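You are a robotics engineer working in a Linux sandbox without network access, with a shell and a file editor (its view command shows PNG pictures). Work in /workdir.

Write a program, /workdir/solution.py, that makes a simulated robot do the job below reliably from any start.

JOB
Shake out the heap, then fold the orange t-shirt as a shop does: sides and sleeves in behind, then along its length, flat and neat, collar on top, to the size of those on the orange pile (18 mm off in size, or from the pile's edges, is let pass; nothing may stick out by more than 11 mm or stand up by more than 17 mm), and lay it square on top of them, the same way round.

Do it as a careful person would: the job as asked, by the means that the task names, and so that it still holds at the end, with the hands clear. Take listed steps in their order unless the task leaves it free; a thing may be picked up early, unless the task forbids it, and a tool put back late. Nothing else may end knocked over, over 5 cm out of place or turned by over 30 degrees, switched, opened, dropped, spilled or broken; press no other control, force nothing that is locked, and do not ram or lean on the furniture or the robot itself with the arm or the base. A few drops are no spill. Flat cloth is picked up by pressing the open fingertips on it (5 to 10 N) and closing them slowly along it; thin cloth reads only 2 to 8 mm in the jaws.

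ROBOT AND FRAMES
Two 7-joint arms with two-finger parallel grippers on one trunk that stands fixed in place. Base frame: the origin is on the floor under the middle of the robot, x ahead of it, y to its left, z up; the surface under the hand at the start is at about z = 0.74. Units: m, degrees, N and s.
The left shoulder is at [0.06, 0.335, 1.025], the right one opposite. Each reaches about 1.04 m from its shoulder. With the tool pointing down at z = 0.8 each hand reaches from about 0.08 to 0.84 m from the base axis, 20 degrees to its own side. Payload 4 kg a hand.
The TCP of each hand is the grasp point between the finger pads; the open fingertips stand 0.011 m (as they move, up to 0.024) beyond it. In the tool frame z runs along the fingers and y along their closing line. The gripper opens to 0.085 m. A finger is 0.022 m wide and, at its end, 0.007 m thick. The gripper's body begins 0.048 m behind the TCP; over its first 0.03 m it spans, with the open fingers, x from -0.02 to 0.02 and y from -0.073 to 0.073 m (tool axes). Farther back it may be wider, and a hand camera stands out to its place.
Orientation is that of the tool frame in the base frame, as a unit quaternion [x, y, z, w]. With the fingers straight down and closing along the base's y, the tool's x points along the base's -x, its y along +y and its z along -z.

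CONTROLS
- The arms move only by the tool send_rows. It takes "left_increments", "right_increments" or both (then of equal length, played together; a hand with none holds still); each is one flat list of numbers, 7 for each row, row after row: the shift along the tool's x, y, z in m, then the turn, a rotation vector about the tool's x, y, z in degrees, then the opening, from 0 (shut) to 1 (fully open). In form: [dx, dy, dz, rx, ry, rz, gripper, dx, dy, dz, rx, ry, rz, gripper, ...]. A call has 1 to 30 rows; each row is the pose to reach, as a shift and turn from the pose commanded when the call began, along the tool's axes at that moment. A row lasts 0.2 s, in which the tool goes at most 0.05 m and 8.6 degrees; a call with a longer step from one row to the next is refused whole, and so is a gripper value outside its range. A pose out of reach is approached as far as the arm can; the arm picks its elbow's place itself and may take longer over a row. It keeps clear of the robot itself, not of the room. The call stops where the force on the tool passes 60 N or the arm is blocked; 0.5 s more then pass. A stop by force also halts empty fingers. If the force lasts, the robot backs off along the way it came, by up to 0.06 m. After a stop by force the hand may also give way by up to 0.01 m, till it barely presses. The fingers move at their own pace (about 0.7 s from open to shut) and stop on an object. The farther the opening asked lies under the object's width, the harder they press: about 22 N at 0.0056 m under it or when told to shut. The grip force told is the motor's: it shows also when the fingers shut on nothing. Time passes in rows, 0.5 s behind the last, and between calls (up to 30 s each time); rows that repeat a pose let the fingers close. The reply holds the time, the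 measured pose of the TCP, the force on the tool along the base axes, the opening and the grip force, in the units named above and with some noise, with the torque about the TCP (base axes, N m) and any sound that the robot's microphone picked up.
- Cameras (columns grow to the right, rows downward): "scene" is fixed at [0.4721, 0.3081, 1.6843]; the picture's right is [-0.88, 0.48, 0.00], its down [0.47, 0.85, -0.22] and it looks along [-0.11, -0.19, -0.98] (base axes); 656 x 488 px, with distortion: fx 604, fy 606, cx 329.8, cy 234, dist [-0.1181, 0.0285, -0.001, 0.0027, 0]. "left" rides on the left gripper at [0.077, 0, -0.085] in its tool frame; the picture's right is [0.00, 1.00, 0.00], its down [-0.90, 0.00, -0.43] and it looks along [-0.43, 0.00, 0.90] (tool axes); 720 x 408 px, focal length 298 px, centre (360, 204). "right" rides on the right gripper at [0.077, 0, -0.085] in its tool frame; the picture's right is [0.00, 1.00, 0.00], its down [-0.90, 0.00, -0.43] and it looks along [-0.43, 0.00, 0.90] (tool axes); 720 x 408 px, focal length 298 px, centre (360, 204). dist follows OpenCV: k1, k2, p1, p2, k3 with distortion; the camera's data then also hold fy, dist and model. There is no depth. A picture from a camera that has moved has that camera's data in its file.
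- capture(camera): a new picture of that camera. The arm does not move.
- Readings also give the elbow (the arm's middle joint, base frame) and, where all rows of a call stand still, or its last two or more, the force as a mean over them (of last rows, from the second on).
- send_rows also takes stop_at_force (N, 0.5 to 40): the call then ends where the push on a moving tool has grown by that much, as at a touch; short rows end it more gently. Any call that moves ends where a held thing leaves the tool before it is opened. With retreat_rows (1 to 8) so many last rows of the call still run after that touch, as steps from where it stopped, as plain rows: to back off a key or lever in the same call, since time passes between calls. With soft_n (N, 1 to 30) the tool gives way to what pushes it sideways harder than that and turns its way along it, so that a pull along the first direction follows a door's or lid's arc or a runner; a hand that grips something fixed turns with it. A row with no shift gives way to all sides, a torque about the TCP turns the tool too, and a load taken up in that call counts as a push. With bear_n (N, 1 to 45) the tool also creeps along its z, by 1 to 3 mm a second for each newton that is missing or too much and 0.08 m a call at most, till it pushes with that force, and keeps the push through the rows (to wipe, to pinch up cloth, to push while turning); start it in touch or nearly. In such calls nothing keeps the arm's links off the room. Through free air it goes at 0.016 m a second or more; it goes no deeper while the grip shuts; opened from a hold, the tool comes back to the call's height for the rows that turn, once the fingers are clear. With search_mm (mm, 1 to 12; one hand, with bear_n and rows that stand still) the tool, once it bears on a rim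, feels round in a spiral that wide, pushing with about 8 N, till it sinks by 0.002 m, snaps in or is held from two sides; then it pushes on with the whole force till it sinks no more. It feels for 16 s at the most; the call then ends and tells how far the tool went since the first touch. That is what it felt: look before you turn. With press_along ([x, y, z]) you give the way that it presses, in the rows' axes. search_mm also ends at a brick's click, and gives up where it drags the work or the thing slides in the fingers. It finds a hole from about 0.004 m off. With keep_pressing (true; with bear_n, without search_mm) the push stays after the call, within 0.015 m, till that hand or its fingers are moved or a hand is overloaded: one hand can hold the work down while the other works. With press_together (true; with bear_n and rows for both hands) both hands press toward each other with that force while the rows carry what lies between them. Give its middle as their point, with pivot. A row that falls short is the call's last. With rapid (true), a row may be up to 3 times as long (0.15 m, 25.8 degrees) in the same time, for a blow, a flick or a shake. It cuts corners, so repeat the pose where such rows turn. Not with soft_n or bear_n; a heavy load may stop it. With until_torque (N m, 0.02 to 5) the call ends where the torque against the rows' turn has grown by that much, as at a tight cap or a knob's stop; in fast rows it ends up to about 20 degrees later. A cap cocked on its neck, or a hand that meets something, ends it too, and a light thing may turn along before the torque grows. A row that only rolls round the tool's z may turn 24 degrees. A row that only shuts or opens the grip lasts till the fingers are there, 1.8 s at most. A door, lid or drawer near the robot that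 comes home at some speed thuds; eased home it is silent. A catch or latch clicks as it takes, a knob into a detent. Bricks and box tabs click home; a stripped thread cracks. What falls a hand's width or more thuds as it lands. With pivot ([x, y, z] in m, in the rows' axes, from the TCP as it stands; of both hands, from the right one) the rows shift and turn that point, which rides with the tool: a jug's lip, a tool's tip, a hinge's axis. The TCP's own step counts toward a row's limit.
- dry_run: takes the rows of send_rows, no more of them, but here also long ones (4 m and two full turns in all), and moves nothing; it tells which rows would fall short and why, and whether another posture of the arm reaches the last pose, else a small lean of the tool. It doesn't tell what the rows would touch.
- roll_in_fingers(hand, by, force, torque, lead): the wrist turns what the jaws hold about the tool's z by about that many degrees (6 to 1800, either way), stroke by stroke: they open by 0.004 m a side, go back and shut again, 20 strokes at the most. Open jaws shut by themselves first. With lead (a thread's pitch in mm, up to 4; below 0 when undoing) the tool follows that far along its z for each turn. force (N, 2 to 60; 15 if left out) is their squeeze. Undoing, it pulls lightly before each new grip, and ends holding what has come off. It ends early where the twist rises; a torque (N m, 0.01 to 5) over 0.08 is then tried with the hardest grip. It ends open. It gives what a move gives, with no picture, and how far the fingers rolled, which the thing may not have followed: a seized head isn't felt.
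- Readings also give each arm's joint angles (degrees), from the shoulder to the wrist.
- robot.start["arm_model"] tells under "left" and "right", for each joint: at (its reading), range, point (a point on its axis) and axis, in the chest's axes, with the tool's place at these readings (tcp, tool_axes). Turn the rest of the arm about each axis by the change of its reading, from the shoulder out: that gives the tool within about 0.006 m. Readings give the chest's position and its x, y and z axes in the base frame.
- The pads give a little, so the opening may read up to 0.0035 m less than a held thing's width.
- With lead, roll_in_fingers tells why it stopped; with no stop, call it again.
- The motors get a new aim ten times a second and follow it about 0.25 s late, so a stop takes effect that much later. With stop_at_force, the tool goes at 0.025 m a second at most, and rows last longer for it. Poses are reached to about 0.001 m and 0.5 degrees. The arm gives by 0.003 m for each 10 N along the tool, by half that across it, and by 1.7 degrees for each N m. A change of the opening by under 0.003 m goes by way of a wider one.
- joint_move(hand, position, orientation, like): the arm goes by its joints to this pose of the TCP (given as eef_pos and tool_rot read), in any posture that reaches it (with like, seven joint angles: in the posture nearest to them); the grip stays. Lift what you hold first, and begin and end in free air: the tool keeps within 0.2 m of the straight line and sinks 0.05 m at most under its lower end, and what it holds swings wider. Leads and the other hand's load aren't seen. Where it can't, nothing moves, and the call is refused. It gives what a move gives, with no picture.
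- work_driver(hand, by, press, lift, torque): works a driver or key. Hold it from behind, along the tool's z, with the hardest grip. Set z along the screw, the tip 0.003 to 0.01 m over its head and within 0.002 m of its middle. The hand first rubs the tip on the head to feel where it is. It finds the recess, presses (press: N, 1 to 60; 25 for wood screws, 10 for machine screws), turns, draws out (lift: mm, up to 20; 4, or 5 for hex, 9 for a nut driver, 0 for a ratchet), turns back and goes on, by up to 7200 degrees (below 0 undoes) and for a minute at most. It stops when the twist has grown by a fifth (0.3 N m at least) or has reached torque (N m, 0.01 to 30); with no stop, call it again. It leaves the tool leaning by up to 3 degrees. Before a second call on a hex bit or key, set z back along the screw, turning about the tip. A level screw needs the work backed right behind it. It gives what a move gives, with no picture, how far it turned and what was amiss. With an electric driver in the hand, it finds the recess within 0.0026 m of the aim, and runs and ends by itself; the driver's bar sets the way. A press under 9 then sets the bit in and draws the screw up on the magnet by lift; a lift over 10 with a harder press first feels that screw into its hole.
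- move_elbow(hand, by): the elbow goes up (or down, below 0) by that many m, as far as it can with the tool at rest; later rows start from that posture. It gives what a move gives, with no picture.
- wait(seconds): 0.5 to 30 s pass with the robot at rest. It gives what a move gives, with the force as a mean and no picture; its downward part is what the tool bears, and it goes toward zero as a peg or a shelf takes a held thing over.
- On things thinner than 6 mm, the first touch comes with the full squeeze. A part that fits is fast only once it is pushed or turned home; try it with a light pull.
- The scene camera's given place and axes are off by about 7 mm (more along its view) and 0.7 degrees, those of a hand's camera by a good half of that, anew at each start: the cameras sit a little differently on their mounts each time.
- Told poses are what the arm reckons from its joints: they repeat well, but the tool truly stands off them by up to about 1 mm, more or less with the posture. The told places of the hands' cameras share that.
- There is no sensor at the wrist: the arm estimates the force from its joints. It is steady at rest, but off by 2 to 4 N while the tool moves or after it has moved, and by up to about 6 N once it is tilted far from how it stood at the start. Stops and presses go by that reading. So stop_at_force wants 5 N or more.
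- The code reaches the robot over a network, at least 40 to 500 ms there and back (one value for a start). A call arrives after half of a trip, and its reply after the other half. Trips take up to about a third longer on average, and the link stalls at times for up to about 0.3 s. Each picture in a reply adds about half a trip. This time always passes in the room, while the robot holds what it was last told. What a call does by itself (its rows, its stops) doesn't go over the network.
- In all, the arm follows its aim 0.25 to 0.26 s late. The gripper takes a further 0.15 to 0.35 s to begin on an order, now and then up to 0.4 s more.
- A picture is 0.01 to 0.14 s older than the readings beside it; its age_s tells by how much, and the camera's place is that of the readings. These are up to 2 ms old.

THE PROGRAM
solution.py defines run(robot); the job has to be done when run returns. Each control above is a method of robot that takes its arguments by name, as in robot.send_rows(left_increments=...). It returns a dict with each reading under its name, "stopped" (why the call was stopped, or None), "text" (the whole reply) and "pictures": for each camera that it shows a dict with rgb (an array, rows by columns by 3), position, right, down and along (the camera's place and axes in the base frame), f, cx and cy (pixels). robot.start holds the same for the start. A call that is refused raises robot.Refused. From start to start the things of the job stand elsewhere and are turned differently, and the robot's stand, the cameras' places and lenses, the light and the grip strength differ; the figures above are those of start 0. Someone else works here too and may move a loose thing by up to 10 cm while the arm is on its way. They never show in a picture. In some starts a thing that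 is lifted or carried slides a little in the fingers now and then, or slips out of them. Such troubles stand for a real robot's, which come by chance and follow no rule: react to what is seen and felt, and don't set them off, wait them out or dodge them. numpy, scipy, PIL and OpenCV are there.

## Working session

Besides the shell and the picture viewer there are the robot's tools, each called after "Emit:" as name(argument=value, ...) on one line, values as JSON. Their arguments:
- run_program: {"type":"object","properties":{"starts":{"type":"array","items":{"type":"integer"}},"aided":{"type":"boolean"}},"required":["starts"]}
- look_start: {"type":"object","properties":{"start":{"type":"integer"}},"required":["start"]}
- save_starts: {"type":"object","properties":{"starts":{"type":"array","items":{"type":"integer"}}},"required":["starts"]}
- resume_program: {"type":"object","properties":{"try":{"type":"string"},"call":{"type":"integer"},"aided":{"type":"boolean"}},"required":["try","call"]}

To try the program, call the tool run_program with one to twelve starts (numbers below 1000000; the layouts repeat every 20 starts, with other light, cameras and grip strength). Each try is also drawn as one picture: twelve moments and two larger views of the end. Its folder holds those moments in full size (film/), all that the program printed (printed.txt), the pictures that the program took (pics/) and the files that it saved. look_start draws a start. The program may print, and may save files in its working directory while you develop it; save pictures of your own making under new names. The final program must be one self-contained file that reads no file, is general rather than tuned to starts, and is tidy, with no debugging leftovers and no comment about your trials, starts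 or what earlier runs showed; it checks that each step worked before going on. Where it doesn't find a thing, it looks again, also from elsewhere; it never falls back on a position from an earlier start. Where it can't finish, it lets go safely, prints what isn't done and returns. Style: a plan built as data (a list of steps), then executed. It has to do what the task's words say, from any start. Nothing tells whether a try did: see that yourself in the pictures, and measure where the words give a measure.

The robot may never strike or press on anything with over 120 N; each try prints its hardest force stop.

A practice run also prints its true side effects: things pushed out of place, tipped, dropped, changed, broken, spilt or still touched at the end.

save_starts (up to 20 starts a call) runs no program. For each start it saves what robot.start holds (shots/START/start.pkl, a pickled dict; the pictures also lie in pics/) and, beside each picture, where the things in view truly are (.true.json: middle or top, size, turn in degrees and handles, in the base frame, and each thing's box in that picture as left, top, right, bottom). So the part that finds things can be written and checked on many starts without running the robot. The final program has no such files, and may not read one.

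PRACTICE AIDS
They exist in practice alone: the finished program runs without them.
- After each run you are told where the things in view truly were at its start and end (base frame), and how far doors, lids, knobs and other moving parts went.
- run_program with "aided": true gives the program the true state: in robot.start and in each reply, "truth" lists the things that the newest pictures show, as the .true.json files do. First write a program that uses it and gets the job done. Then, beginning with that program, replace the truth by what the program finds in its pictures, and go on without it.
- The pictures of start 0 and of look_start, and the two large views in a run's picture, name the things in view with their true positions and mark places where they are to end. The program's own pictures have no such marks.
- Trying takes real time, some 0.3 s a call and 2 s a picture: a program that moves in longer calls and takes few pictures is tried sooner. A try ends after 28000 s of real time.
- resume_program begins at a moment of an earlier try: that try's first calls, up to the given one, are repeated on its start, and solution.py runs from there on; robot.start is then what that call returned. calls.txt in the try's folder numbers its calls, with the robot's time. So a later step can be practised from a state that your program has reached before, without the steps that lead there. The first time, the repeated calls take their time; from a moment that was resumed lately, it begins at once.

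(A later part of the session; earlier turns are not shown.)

```bash
cd /workdir/dev; ls; wc -l core/*.py
```

```text
b.sh
both.sh
core
core_v1
core_v2
core_v3
d1.py
d2.py
d3.py
d4.py
d5.py
d6.py
e1.py
e10.py
e11.py
e12.py
e13.py
e2.py
e3.py
e4.py
e5.py
e6.py
e7.py
e8.py
e9.py
ed.py
fin.py
hm.py
kin.py
lib0.py
lib1.py
lib2.py
m1.py
m10.py
m11.py
m12.py
m2.py
m3.py
m4.py
m5.py
m6.py
m7.py
m8.py
m9.py
mix.py
mk.sh
mock.py
mont.py
nw.py
pk.py
pv.py
raw.py
seq.py
show.py
smoke.py
sq.py
st.py
t6.py
t7.py
t8.py
t9.py
tr.py
v.py
vis.py
x1.py
x10.py
x11.py
x12.py
x13.py
x14.py
x15.py
x16.py
x17.py
x2.py
x3.py
x4.py
x5.py
x6.py
x7.py
x8.py
x9.py
  231 core/a_arms.py
  231 core/b_eye.py
  173 core/c_1cloth.py
  551 core/c_2job.py
   83 core/dbg.py
 1269 total
```

```bash
cd /workdir/dev; cat core/a_arms.py
```

```text
"""Shake out a heaped t-shirt, fold it as a shop does and lay it square on the pile."""
from contextlib import suppress
from dataclasses import dataclass, replace
from functools import cached_property
from typing import Callable

import cv2
import numpy as np
from scipy import ndimage
from scipy.optimize import least_squares
from scipy.spatial.transform import Rotation
from scipy.stats import theilslopes

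HANDS = ("left", "right")
SHOULDER = {"left": np.array([0.06, 0.335, 1.025]), "right": np.array([0.06, -0.335, 1.025])}
UPPER_ARM, FOREARM, WRIST_TO_TIP = 0.421, 0.314, 0.332
NEAREST = 0.28
TCP_TO_TIP = 0.022
TIP_TO_CAMERA = np.array([0.077, 0.0, -0.107])
HALF_JAW = 0.0425
GIVE_PER_NEWTON = 0.0003
TABLE = 0.74
UP = np.array([0.0, 0.0, 1.0])
UPRIGHT = Rotation.identity()


class Trouble(Exception):
    """A step did not work."""


def vec(*values):
    return np.array(values, float)


def unit(v):
    return np.asarray(v, float) / (np.linalg.norm(v) + 1e-12)


def left_of(v):
    return vec(-v[1], v[0])


def heading(degrees):
    return vec(np.cos(np.radians(degrees)), np.sin(np.radians(degrees)))


def bearing(v):
    return np.degrees(np.arctan2(v[1], v[0]))


def above(xy, height):
    return vec(xy[0], xy[1], TABLE + height)


def flat(xy):
    return vec(xy[0], xy[1], 0.0)


def pointing(way, degrees):
    """The lean that swings the fingertips from straight down toward `way`."""
    return Rotation.from_rotvec(np.radians(degrees) * np.cross(unit(flat(way)), UP))


# ---------------------------------------------------------------- the arms

@dataclass
class Pose:
    """The shut fingertips' place; the tool's turn about the vertical, its lean and its opening."""
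    tip: np.ndarray
    yaw: float
    lean: Rotation
    grip: float

    @property
    def rot(self):
        return self.lean * Rotation.from_euler("z", self.yaw, degrees=True) * Rotation.from_quat([0, 1, 0, 0])

    @property
    def tcp(self):
        return self.tip - TCP_TO_TIP * self.rot.apply(UP)

    def toward(self, other, part):
        lean = self.lean * Rotation.from_rotvec(part * (self.lean.inv() * other.lean).as_rotvec())
        return Pose(self.tip + part * (other.tip - self.tip), self.yaw + part * (other.yaw - self.yaw),
                    lean, self.grip + part * (other.grip - self.grip))


def highest_elbow(wrist):
    """Where the elbow is at its highest; both it and the wrist are reckoned from the shoulder."""
    reach, out = np.linalg.norm(wrist), unit(wrist)
    along = (UPPER_ARM ** 2 - FOREARM ** 2 + reach ** 2) / (2 * reach)
    return along * out + np.sqrt(max(0.0, UPPER_ARM ** 2 - along ** 2)) * unit(UP - out * out[2])


def stretch(hand, tip, axis):
    """How far the wrist is from the shoulder, and how far it is bent with the elbow up."""
    wrist = tip - WRIST_TO_TIP * axis - SHOULDER[hand]
    return np.linalg.norm(wrist), np.degrees(np.arccos(np.clip(unit(wrist - highest_elbow(wrist)) @ axis, -1, 1)))


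def least_lean(hand, tip, start=UPRIGHT, way=None, farthest=0.7):
    """The least further lean, outward or toward `way`, with which the arm reaches `tip` at ease."""
    out = (tip - SHOULDER[hand])[:2]
    way = out if way is None else way * np.sign(way @ out)
    sense = -1 if stretch(hand, tip, start.apply(-UP))[0] < NEAREST else 1
    for degrees in range(0, 75 * sense, sense):
        lean = pointing(way, degrees) * start
        reach, bend = stretch(hand, tip, lean.apply(-UP))
        if NEAREST <= reach <= farthest and bend <= 105:
            return lean
    raise Trouble(f"the {hand} hand cannot reach {np.round(tip, 2)}")


def level_lean(hand, tip, yaw, wish):
    """The lean that keeps both fingertips at the same height, as near as may be to `wish` (a way times degrees)."""
    return least_lean(hand, tip, pointing(heading(yaw), heading(yaw) @ wish), way=heading(yaw), farthest=0.685)


def nearest_yaw(closing, near):
    """The yaw nearest to `near` at which the jaws close along `closing`."""
    return (bearing(closing) - near) % 180 + near - 90


class Arms:
    """Moves the hands through legs. A leg gives, for each hand, the fields of Pose that change."""

    def __init__(self, robot):
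        self.robot = robot
        self.reply = robot.start
        self.pose = {}
        self.pushed_in = dict.fromkeys(HANDS, 0.0)
        for hand in HANDS:
            width = self.width(hand)
            self.measure(hand, -90.0, min(1.0, width / (2 * HALF_JAW)) if width > 0.015 else 0.0)

    def measure(self, hand, near_yaw, grip):
        rot = Rotation.from_quat(self.reply[hand + "_tool_rot"])
        axis = rot.apply(UP)
        lean = pointing(axis[:2], np.degrees(np.arccos(np.clip(-axis[2], -1, 1))))
        yaw = (bearing((lean.inv() * rot).apply([-1, 0, 0])) - near_yaw + 180) % 360 + near_yaw - 180
        self.pose[hand] = Pose(np.array(self.reply[hand + "_eef_pos"]) + TCP_TO_TIP * axis, yaw, lean, grip)

    def tip(self, hand):
        return self.pose[hand].tip.copy()

    def width(self, hand):
        return self.reply[hand + "_gripper_width"]

    def holds(self, hand):
        return self.pose[hand].grip == 0 and self.width(hand) > 0.0007

    def check_hold(self, hands):
        for hand in hands:
            if not self.holds(hand):
                raise Trouble(f"the {hand} hand has no cloth in it")

    def rows(self, legs, step, turn):
        """Cuts the legs into rows, each a Pose for every hand that moves."""
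        now = {hand: self.pose[hand] for hand in HANDS if any(hand in leg for leg in legs)}
        rows = []
        for leg in legs:
            goal, count = {}, leg.get("rows", 1)
            for hand, pose in now.items():
                change = dict(leg.get(hand, {}))
                if "tip" in change and "lean" not in change:
                    change["lean"] = least_lean(hand, change["tip"])
                goal[hand] = replace(pose, **change)
                swing = np.degrees((pose.lean.inv() * goal[hand].lean).magnitude())
                angle = np.hypot(abs(goal[hand].yaw - pose.yaw), swing) + 0.3 * min(swing, abs(goal[hand].yaw - pose.yaw))
                way = np.linalg.norm(goal[hand].tip - pose.tip) + TCP_TO_TIP * np.radians(swing)
                count = max(count, int(np.ceil(way / leg.get("step", step))), int(np.ceil(angle / turn)))
            rows += [{hand: now[hand].toward(goal[hand], k / count) for hand in now} for k in range(1, count + 1)]
            now = goal
        return rows

    def send(self, rows, **options):
        """One call of send_rows. Tells whether the hands came to its last row."""
        increments = {}
        for hand in rows[0]:
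            rot = self.pose[hand].rot
            origin, back = self.pose[hand].tcp + self.pushed_in[hand] * rot.apply(UP), rot.inv()
            increments[hand + "_increments"] = [
                float(value) for row in rows for value in
                (*back.apply(row[hand].tcp - origin), *(back * row[hand].rot).as_rotvec(degrees=True), row[hand].grip)]
        self.reply = self.robot.send_rows(**increments, **options)
        arrived = not self.reply["stopped"]
        for hand, goal in rows[-1].items():
            self.measure(hand, (self.pose[hand].yaw + goal.yaw) / 2, goal.grip)
            self.pushed_in[hand] = GIVE_PER_NEWTON * options.get("bear_n", 0.0)
            arrived = arrived and np.linalg.norm(self.tip(hand) - goal.tip) < 0.015
        return arrived

    def move(self, *legs, step=0.048, turn=8.2, **options):
        """Plays the legs. After a stop in mid-air with the cloth still in hand it goes on, twice at most."""
        rows, stops = self.rows(legs, step, turn), 0
        while rows:
            part, rows = rows[:30], rows[30:]
            held = [hand for hand in part[0] if self.holds(hand) and all(row[hand].grip == 0 for row in part)]
            arrived = self.send(part, **options)
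            self.check_hold(held)
            if not arrived:
                stops += 1
                low = min(self.tip(hand)[2] for hand in part[0]) < TABLE + 0.15
                if stops > 2 or low or not held or not self.reply["stopped"]:
                    raise Trouble(f"a move fell short ({self.reply['stopped'] or 'out of reach'})")
                gaps = [sum(np.linalg.norm(row[hand].tip - self.tip(hand)) for hand in row) for row in part]
                rest = part[int(np.argmin(gaps)):] + rows
                rows = self.rows([{hand: vars(pose) for hand, pose in rest[0].items()}], step / 2, turn) + rest[1:]

    def ease(self, hands=HANDS):
        """Turns back a wrist that has flipped over, and raises an elbow that has drifted out to the side."""
        for hand in hands:
            joints = np.array(self.reply[hand + "_joint angles"])
            if joints[5] < -30 and self.tip(hand)[2] > TABLE + 0.2:
                like = [*joints[:4], joints[4] % 360 - 180, -joints[5], joints[6] % 360 - 180]
                with suppress(self.robot.Refused):
                    self.reply = self.robot.joint_move(hand=hand, position=list(self.reply[hand + "_eef_pos"]),
                                                       orientation=list(self.reply[hand + "_tool_rot"]), like=list(map(float, like)))
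            pose, elbow = self.pose[hand], self.reply[hand + "_elbow"] - SHOULDER[hand]
            top = highest_elbow(pose.tip - WRIST_TO_TIP * pose.rot.apply(UP) - SHOULDER[hand])
            if np.linalg.norm(top - elbow) > 0.04 and top[2] > elbow[2] + 0.002:
                with suppress(self.robot.Refused):
                    self.reply = self.robot.move_elbow(hand=hand, by=float(top[2] - elbow[2] + 0.01))

    def camera_at(self, hand, xy, height, yaw=-90.0, tipped=14):
        """The change that puts the hand's camera over `xy`, with the open fingers out of its way."""
        lean = start = pointing(heading(yaw + 180), tipped)
        for _ in range(3):
            tip = above(xy, height) - Pose(None, yaw, lean, 1.0).rot.apply(TIP_TO_CAMERA)
            lean = least_lean(hand, tip, start)
        return dict(tip=tip, yaw=yaw, lean=lean, grip=1.0)
```

```bash
cd /workdir/dev; cat core/b_eye.py
```

```text
# ---------------------------------------------------------------- seeing

CELL = 0.002
GRID = np.stack(np.meshgrid(np.arange(0.08, 1.0, CELL), np.arange(-0.4, 0.78, CELL), indexing="ij"), -1)
OPEN_FINGER = np.array([(180, 230), (280, 230), (280, 310), (240, 408), (0, 408), (0, 300), (110, 290)])
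MOUNT_SCATTER = np.array([0.004, 0.004, 0.006, 0.007, 0.007, 0.007])
SHEET_HEIGHT = 0.004


class Photo:
    """A hand camera's picture. Its tones are log red/green, green/blue and brightness against the bare table."""

    def __init__(self, picture):
        self.camera = picture
        light = np.log(cv2.GaussianBlur(picture["rgb"].astype(np.float32), (0, 0), 0.7) + 4)
        tone = np.dstack([light[..., 0] - light[..., 1], light[..., 1] - light[..., 2], light[..., 0]])
        near_fingers = np.zeros(tone.shape[:2], np.uint8)
        for finger in OPEN_FINGER, OPEN_FINGER * [-1, 1] + [tone.shape[1], 0]:
            cv2.fillPoly(near_fingers, [finger.astype(np.int32)], 1)
        plain = tone[(near_fingers == 0) & (tone[..., 0] + tone[..., 1] < 0.6)]
        self.tone = tone - np.median(plain[plain[:, 2] >= np.median(plain[:, 2])], axis=0)
        fingers = (near_fingers > 0) & (self.tone[..., 2] < -0.8) & ~is_orange(self.tone)
        self.free = ~ndimage.binary_dilation(ndimage.binary_opening(fingers), iterations=5)

    @cached_property
    def weave(self):
        """The fine grain of the picture, at even contrast."""
        light = np.log(self.camera["rgb"].astype(np.float32).sum(axis=2) + 8)
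        grain = cv2.GaussianBlur(light, (0, 0), 0.7) - cv2.GaussianBlur(light, (0, 0), 3)
        return grain / np.sqrt(cv2.GaussianBlur(grain ** 2, (0, 0), 3) + 1e-5)

    def pixels(self, points, mount):
        """The rows and columns of points of the base frame. `mount` is how far the camera sits shifted and turned."""
        camera = self.camera
        axes = np.array([camera["right"], camera["down"], camera["along"]])
        local = ((points - camera["position"]) @ axes.T - mount[:3]) @ Rotation.from_rotvec(mount[3:]).as_matrix()
        scale = camera["f"] / np.maximum(local[..., 2], 1e-3)
        return camera["cy"] - 0.5 + scale * local[..., 1], camera["cx"] - 0.5 + scale * local[..., 0]


def is_orange(tone):
    return (tone[..., 0] > 0.24) & (tone[..., 1] > 0.25) & (tone[..., 2] > -1.7)


def widened(mask, by):
    return ndimage.distance_transform_edt(~mask) * CELL <= by if mask.any() else mask


def fit_line(points):
    """Slope and offset of the line that most of the points follow."""
    if len(points) < 8:
        raise Trouble("an edge of the shirt is not where it should be")
    return np.array(theilslopes(points[:, 1], points[:, 0], method="joint")[:2])


@dataclass
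class Frame:
    """A place on the table, with a direction along it; across is to its left."""
    origin: np.ndarray
    along: np.ndarray

    @property
    def across(self):
        return left_of(self.along)

    def world(self, along, across):
        return self.origin + along * self.along + across * self.across

    def local(self, xy):
        return (xy - self.origin) @ np.array([self.along, self.across]).T

    def halfway(self, other):
        return Frame((self.origin + other.origin) / 2, unit(self.along + other.along))

    def is_near(self, other, distance, degrees):
        return np.linalg.norm(self.origin - other.origin) < distance and self.along @ other.along > np.cos(np.radians(degrees))


class TopView:
    """Hand camera pictures laid onto a level plane, as maps over GRID."""

    def __init__(self, height):
        self.points = np.dstack([GRID, np.full(GRID.shape[:2], TABLE + height)])
        self.tone = np.zeros(self.points.shape, np.float32)
        self.seen = np.zeros(GRID.shape[:2], bool)

    def add(self, photo, mount):
        row, column = (np.clip(v, -9, 9999).astype(np.float32) for v in photo.pixels(self.points, mount))
        new = (cv2.remap(photo.free.astype(np.uint8), column, row, cv2.INTER_NEAREST) > 0) & ~self.seen
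        self.tone[new] = cv2.remap(photo.tone, column, row, cv2.INTER_LINEAR, borderMode=cv2.BORDER_REPLICATE)[new]
        self.seen |= new

    def patches(self, within=True):
        """The separate pieces of orange cloth, the largest first."""
        orange = ndimage.binary_closing(ndimage.binary_opening(is_orange(self.tone) & within), iterations=2)
        labels, count = ndimage.label(ndimage.binary_fill_holes(orange))
        sizes = np.bincount(labels.ravel(), minlength=count + 1)[1:] * CELL ** 2
        return [Patch(self, labels == k + 1) for k in np.argsort(-sizes) if sizes[k] > 0.003]

    def border(self, axis, start, end, strip):
        """The first straight edge that crosses `strip` of the other axis, going from `start` toward `end`."""
        ticks, others = (GRID[:, 0, 0], GRID[0, :, 1])[::1 - 2 * axis]
        tone, seen = (np.swapaxes(a, 0, axis)[:, (others > strip[0]) & (others < strip[1])] for a in (self.tone, self.seen))
        steps = np.abs(tone[4:] - tone[:-4]).sum(axis=2) * (seen[4:] & seen[:-4])
        strength, ticks = np.median(steps, axis=1), ticks[2:-2]
        found = ticks[(strength > 0.15) & ((ticks - start) * (ticks - end) < 0)]
        return found[np.argmin(abs(found - start))] + np.sign(end - start) * 2 * CELL if len(found) else end


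class Patch:
    """One piece of cloth as seen from above."""

    def __init__(self, view, mask):
        self.view, self.mask = view, mask
        self.points = GRID[mask]
        self.area = len(self.points) * CELL ** 2
        contour = max(cv2.findContours(mask.astype(np.uint8), cv2.RETR_EXTERNAL, cv2.CHAIN_APPROX_NONE)[0], key=len)
        self.outline = GRID[contour[:, 0, 1], contour[:, 0, 0]]
        self.out_of_sight = GRID[ndimage.binary_dilation(mask, iterations=3) & ~view.seen]

    @cached_property
    def lettering(self):
        """The dark part of the print on the chest."""
        inner = ~widened(~self.mask, 0.008)
        hue, light = self.view.tone[inner][:, :2].sum(axis=1), self.view.tone[inner][:, 2]
        return GRID[inner][(hue < 0.6 * np.median(hue)) & (light < np.median(light) - 0.3)]

    def shows_print(self):
        return len(self.lettering) > 200

    def tip(self, way):
        return self.outline[np.argmax(self.outline @ way)]

    def ends(self):
        """The two points that lie farthest apart, the right one first."""
        way = max((heading(degrees) for degrees in range(0, 180, 3)), key=lambda v: np.ptp(self.outline @ v))
        return self.tip(-way), self.tip(way)

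    def outward(self, tip):
        return unit(tip - self.points[np.linalg.norm(self.points - tip, axis=1) < 0.05].mean(axis=0))

    def is_corner(self, tip):
        """Whether two long straight edges meet at this point of the outline, as they do at the hem but not at a sleeve."""
        outline = np.roll(self.outline, -np.argmin(np.linalg.norm(self.outline - tip, axis=1)), axis=0) - tip
        arms = [arm[:np.argmax(np.linalg.norm(arm, axis=1) > 0.18) + 1] for arm in (outline, outline[::-1])]
        return all(abs(arm @ left_of(unit(arm[-1]))).max() < 0.0215 for arm in arms)

    def edge(self, frame, way, low, high):
        """The outermost points toward `way` (along, across in the frame), over a stretch of the other axis."""
        axis = int(abs(way[1]))
        local = frame.local(self.points)
        slices = (local[abs(local[:, 1 - axis] - at) < 1.5 * CELL] for at in np.arange(low, high, 2 * CELL))
        points = [part[np.argmax(part @ way)] for part in slices if len(part)]
        if not points:
            raise Trouble("an edge of the shirt is not where it should be")
        return np.array(points)

    def box(self, way):
        """The frame at the middle of the smallest box round it, along the side nearest to `way`, and its size."""
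        angle = cv2.minAreaRect(self.outline.astype(np.float32) * 1000)[2]
        frame = Frame(vec(0, 0), max((heading(angle + 90 * k) for k in range(4)), key=lambda v: v @ way))
        local = frame.local(self.outline)
        return Frame(frame.world(*(local.min(axis=0) + local.max(axis=0)) / 2), frame.along), np.ptp(local, axis=0) + CELL

    def rectangle(self, way):
        """The frame at the middle of the rectangle that its edges follow, along `way`, and its size."""
        frame, size = self.box(way)
        for _ in range(2):
            ends = [fit_line(self.edge(frame, vec(end, 0), -0.4 * size[1], 0.4 * size[1])[:, ::-1]) for end in (-1, 1)]
            sides = [fit_line(self.edge(frame, vec(0, side), -0.4 * size[0], 0.4 * size[0])) for side in (-1, 1)]
            slopes, offsets = np.transpose([ends, sides], (2, 0, 1))
            frame = Frame(frame.world(*offsets.mean(axis=1)), unit(frame.along + (slopes[1].sum() - slopes[0, 0]) / 3 * frame.across))
            size = np.diff(offsets)[:, 0] + CELL
        return frame, size

    def sticks_out(self, frame, size):
        return (abs(frame.local(self.outline)) - size / 2).max()

    def hem(self, way):
        """The frame at the middle of a straight hem at the end toward `way`, along the shirt."""
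        corners = [self.tip(way + side * left_of(way)) for side in (1, -1)]
        frame = Frame(np.mean(corners, axis=0), left_of(unit(corners[0] - corners[1])))
        width = np.linalg.norm(corners[0] - corners[1])
        if not 0.30 < width < 0.39:
            return None
        end = self.edge(frame, vec(-1, 0), -0.45 * width, 0.45 * width)
        sides = np.vstack([self.edge(frame, vec(0, side), 0.02, 0.17) for side in (1, -1)])
        if np.ptp(end[:, 0]) > 0.025 or np.abs(abs(sides[:, 1]) - width / 2).max() > 0.035:
            return None
        return frame


def fit_mount(photos, shirt):
    """How the camera sits on its mount: so that its pictures of the spread shirt's outline agree best."""
    rim = GRID[widened(shirt.mask, 0.012) & widened(~shirt.mask, 0.012)]
    points = np.column_stack([rim, np.full(len(rim), TABLE + SHEET_HEIGHT)])
    maps = [cv2.GaussianBlur(np.clip(photo.tone[..., :2].sum(axis=2), 0.25, 0.75), (0, 0), 2.0) for photo in photos]
    weights = np.array([ndimage.map_coordinates(1.0 * ndimage.binary_erosion(photo.free, iterations=10),
                                                photo.pixels(points, np.zeros(6)), order=0) for photo in photos])

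    def misfit(scaled):
        mount = (scaled - 1) * MOUNT_SCATTER
        seen = np.array([ndimage.map_coordinates(image, photo.pixels(points, mount), order=1, mode="nearest")
                         for photo, image in zip(photos, maps)])
        mean = (seen * weights).sum(axis=0) / np.maximum(weights.sum(axis=0), 1)
        return np.concatenate([((seen - mean) * weights).ravel(), 0.08 * (scaled - 1)])

    return (least_squares(misfit, np.ones(6), loss="soft_l1", f_scale=0.1, diff_step=0.01).x - 1) * MOUNT_SCATTER


def relief(photos, mount, patch, base):
    """The heights over `base`, all over a patch but its rim, at which two pictures of its weave agree."""
    window = ndimage.find_objects(patch.mask.astype(int))[0]
    inner = ~widened(~patch.mask, 0.008)[window]
    heights = np.arange(-0.006, 0.065, 0.001)
    aside = flat(left_of(unit(np.subtract(photos[0].camera["position"], photos[1].camera["position"]))))

    def misfit(height, slip):
        points = np.dstack([GRID[window], np.full(inner.shape, TABLE + base + height)])
        first, second = (ndimage.map_coordinates(photo.weave, photo.pixels(points + half * slip * aside, mount), order=1)
                         for photo, half in zip(photos, (-0.5, 0.5)))
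        return ndimage.gaussian_filter(np.minimum((first - second) ** 2, 2.5), 0.0045 / CELL)

    trials = (np.array([misfit(height, slip) for height in heights]) for slip in np.linspace(-0.003, 0.003, 9))
    misfits = min(trials, key=lambda trial: trial.min(axis=0)[inner].mean())
    sure = inner & (misfits.min(axis=0) < 0.45)
    if sure.sum() < 500:
        raise Trouble("the cloth's height cannot be made out")
    return ndimage.median_filter(heights[misfits.argmin(axis=0)], 5)[sure]
```

```bash
cd /workdir/dev; cat core/c_1cloth.py
```

```text
# ---------------------------------------------------------------- handling cloth

FINGER_WIDTH = 0.022
NIP_OPENING = 0.45
NIP_HALF = NIP_OPENING * HALF_JAW
YAW_RANGE = {"left": (-290, -40), "right": (-280, 0)}


@dataclass
class Bite:
    """A place on the cloth's edge and the way out there; how much to take; how far the jaws may be turned off it."""
    edge: np.ndarray
    outward: np.ndarray
    depth: float = 0.028
    play: float = 15.0
    lean: tuple = (0.0, 0.0)
    yaw: float = None
    height: float = 0.0


def touching(hand, spot, yaw, play, wish=(0.0, 0.0)):
    """The easiest pose within `play` of `yaw` in which both fingertips touch a level surface at `spot`."""
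    choices = {}
    for turn in np.linspace(-play, play, 13):
        try:
            lean = level_lean(hand, spot, yaw + turn, wish)
        except Trouble:
            continue
        angle, axis = lean.magnitude(), lean.apply(-UP)
        if angle < 1.0 and YAW_RANGE[hand][0] <= yaw + turn <= YAW_RANGE[hand][1]:
            corner = min(1.0, 4 * angle) * FINGER_WIDTH / 2 * (np.cos(angle) * unit(flat(axis)) + np.sin(angle) * UP)
            choices[np.linalg.norm(np.degrees(angle) * unit(axis[:2]) - wish) + abs(turn) * (0.25 + 25 / play)] = Pose(spot + corner, yaw + turn, lean, NIP_OPENING)
    if not choices:
        raise Trouble(f"the {hand} hand cannot touch the table at {np.round(spot[:2], 2)}")
    return choices[min(choices)]


def stand_off(hand, pose):
    """A pose over this one, drawn back if the hand leans: there the other arm is passed low."""
    tip = pose.tip + 0.06 * UP - 0.12 * flat(pose.lean.apply(-UP))
    return replace(pose, tip=tip, lean=least_lean(hand, tip, pose.lean))


class Hands(Arms):
    """Takes up, shakes and lets go of cloth."""

    def __init__(self, robot):
        super().__init__(robot)
        self.outer_finger = {}

    def holding(self):
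        return [hand for hand in HANDS if self.holds(hand)]

    def span(self):
        return np.linalg.norm(self.tip("left") - self.tip("right"))

    def aim(self, hand, bite, tilt):
        """The pose of the open jaws on the table at a bite, and the way to the outer finger."""
        near = bite.yaw or np.clip(bearing(bite.edge - SHOULDER[hand][:2]) - 180, -200, -100)
        yaw = nearest_yaw(bite.outward, near)
        pose = touching(hand, above(bite.edge + (NIP_HALF - bite.depth) * bite.outward, bite.height), yaw, bite.play, bite.lean)
        outward = heading(bearing(bite.outward) + pose.yaw - yaw)
        return replace(pose, lean=pointing(-outward, tilt) * pose.lean), outward

    def come_down(self, poses, short):
        """Comes from above to `short` before the poses, along the fingers."""
        self.ease(poses)
        poses = {hand: replace(pose, tip=pose.tip - short * pose.lean.apply(-UP)) for hand, pose in poses.items()}
        self.move({hand: vars(stand_off(hand, pose)) for hand, pose in poses.items()},
                  *({hand: vars(replace(pose, tip=pose.tip + up * UP)) for hand, pose in poses.items()} for up in (0.04, 0)))

    def pinch(self, bites, force, tilt):
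        """Presses the open fingertips on the cloth. The inner finger stays put while the outer one sweeps the edge to it."""
        poses, outward = {}, {}
        for hand, bite in bites.items():
            poses[hand], outward[hand] = self.aim(hand, bite, tilt)
            self.outer_finger[hand] = np.sign(poses[hand].rot.apply([0, 1, 0])[:2] @ outward[hand])
        self.come_down(poses, 0.012)
        shut = {hand: dict(tip=self.tip(hand) - NIP_HALF * flat(outward[hand]), lean=self.pose[hand].lean, grip=0.0)
                for hand in bites}
        self.send(self.rows([{"rows": 4}, {"rows": 4, **shut}, {"rows": 2}], 0.04, 8), bear_n=force)

    def nip(self, bites, force=7.0, tilt=0.0):
        """Takes the bites. A hand that gets too little cloth to hold tries again, farther in."""
        self.pinch(bites, force, tilt)
        for deeper in 0.005, 0.01:
            thin = {hand: replace(bite, depth=bite.depth + deeper) for hand, bite in bites.items() if self.width(hand) < 0.0018}
            if thin:
                self.release(thin)
                self.pinch(thin, 10, tilt)
        self.check_hold(bites)

    def shifted(self, hand, by):
        tip = self.tip(hand) + by
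        return dict(tip=tip, lean=least_lean(hand, tip, self.pose[hand].lean, farthest=0.71))

    def shake(self, by=0.06, times=2):
        hands = self.holding()
        self.move(*({hand: self.shifted(hand, -drop * UP) for hand in hands} for drop in (by, 0) * times),
                  step=0.14, rapid=True)

    def release(self, hands, sweep=0.012):
        """Opens with the inner finger at rest, so that the outer one strokes the edge flat, and lifts."""
        outward = {hand: unit(flat(self.pose[hand].rot.apply([0, self.outer_finger[hand], 0]))) for hand in hands}
        away = {hand: (NIP_HALF + sweep) * outward[hand] for hand in hands}
        self.move({"rows": 4, **{hand: {**self.shifted(hand, NIP_HALF * outward[hand]), "grip": NIP_OPENING} for hand in hands}},
                  {"rows": 2, **{hand: self.shifted(hand, away[hand] + 0.003 * UP) for hand in hands}},
                  {hand: self.shifted(hand, away[hand] + 0.09 * UP) for hand in hands})

    def turn_over(self, ends, leans, rise=0.5, rows=12):
        """Carries the held edge over to `ends` as a page is turned. The hands turn so that the edge does not twist."""
        starts, goals = {hand: self.pose[hand] for hand in ends}, {}
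        for hand, start in starts.items():
            skew = start.yaw - nearest_yaw(ends[hand] - start.tip, start.yaw)
            goal = replace(start, yaw=start.yaw - 2 * skew, lean=least_lean(hand, ends[hand], leans[hand]))
            goals[hand] = replace(goal, tip=ends[hand] + FINGER_WIDTH / 2 * abs(goal.rot.apply([1, 0, 0])[2]) * UP)

        def leg(part):
            changes = {}
            for hand, start in starts.items():
                pose, way = start.toward(goals[hand], part), goals[hand].tip - start.tip
                tip = start.tip + way * (1 - np.cos(np.pi * part)) / 2 + rise * np.linalg.norm(way) * np.sin(np.pi * part) * UP
                changes[hand] = dict(tip=tip, yaw=pose.yaw, lean=least_lean(hand, tip, pose.lean))
            return changes

        self.move(*(leg(k / rows) for k in range(1, rows + 1)))

    def slide(self, path, force=11.0):
        """Presses the fingertips on the cloth in the first poses of `path` and slides it over the table through the others."""
        first, *others = ({hand: replace(pose, grip=0.3) for hand, pose in poses.items()} for poses in path)
        self.come_down(first, 0.008)
        self.send(self.rows([{"rows": 10, **{hand: {} for hand in first}}], 0.015, 8), bear_n=force)
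        off = {hand: self.tip(hand) - pose.tip - self.pushed_in[hand] * UP for hand, pose in first.items()}
        self.move(*({hand: vars(replace(pose, tip=pose.tip + off[hand])) for hand, pose in poses.items()} for poses in others),
                  step=0.02, turn=4)
        self.move({hand: self.shifted(hand, 0.025 * UP) for hand in first},
                  {hand: vars(stand_off(hand, replace(self.pose[hand], tip=self.tip(hand) + 0.025 * UP))) for hand in first})

    def slip_off(self, way):
        """Opens, the lower fingers keeping their height, and nudges the freed edge toward `way` so that it falls flat."""
        hands = self.holding()
        clear = {hand: NIP_HALF * abs(self.pose[hand].rot.apply([0, 1, 0])[2]) * UP for hand in hands}
        self.move({"rows": 4, **{hand: {**self.shifted(hand, clear[hand]), "grip": NIP_OPENING} for hand in hands}},
                  {"rows": 3, **{hand: self.shifted(hand, clear[hand] + 0.03 * flat(way) + 0.008 * UP) for hand in hands}},
                  {hand: self.shifted(hand, 0.04 * flat(way) + 0.09 * UP) for hand in hands})

    def pull_taut(self, most):
        """Parts the hands until the cloth between them pulls, and gives the span with a little slack."""
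        apart = unit(self.tip("left") - self.tip("right")) * max(0.0, most - self.span()) / 2
        self.send(self.rows([{"left": dict(tip=self.tip("left") + apart), "right": dict(tip=self.tip("right") - apart)}], 0.006, 8),
                  stop_at_force=6)
        self.check_hold(HANDS)
        return self.span() - 0.012


class Pair:
    """Poses of two hands that hold the ends of one edge of the cloth and keep it from twisting."""

    def __init__(self, hands, span):
        self.span = span
        turn = bearing(hands.tip("left") - hands.tip("right")) - 90
        self.yaw = {hand: hands.pose[hand].yaw - turn for hand in HANDS}

    def at(self, frame, along, height, lean=UPRIGHT, level=False):
        leg = {}
        for hand, side in zip(HANDS, (1, -1)):
            yaw = np.clip(self.yaw[hand] + bearing(frame.along), -250, -110)
            tip = above(frame.world(along, side * self.span / 2), height)
            pose = touching(hand, tip, yaw, 24) if level else Pose(tip, yaw, least_lean(hand, tip, lean), 0.0)
            leg[hand] = {**vars(pose), "grip": 0.0}
        return leg
```

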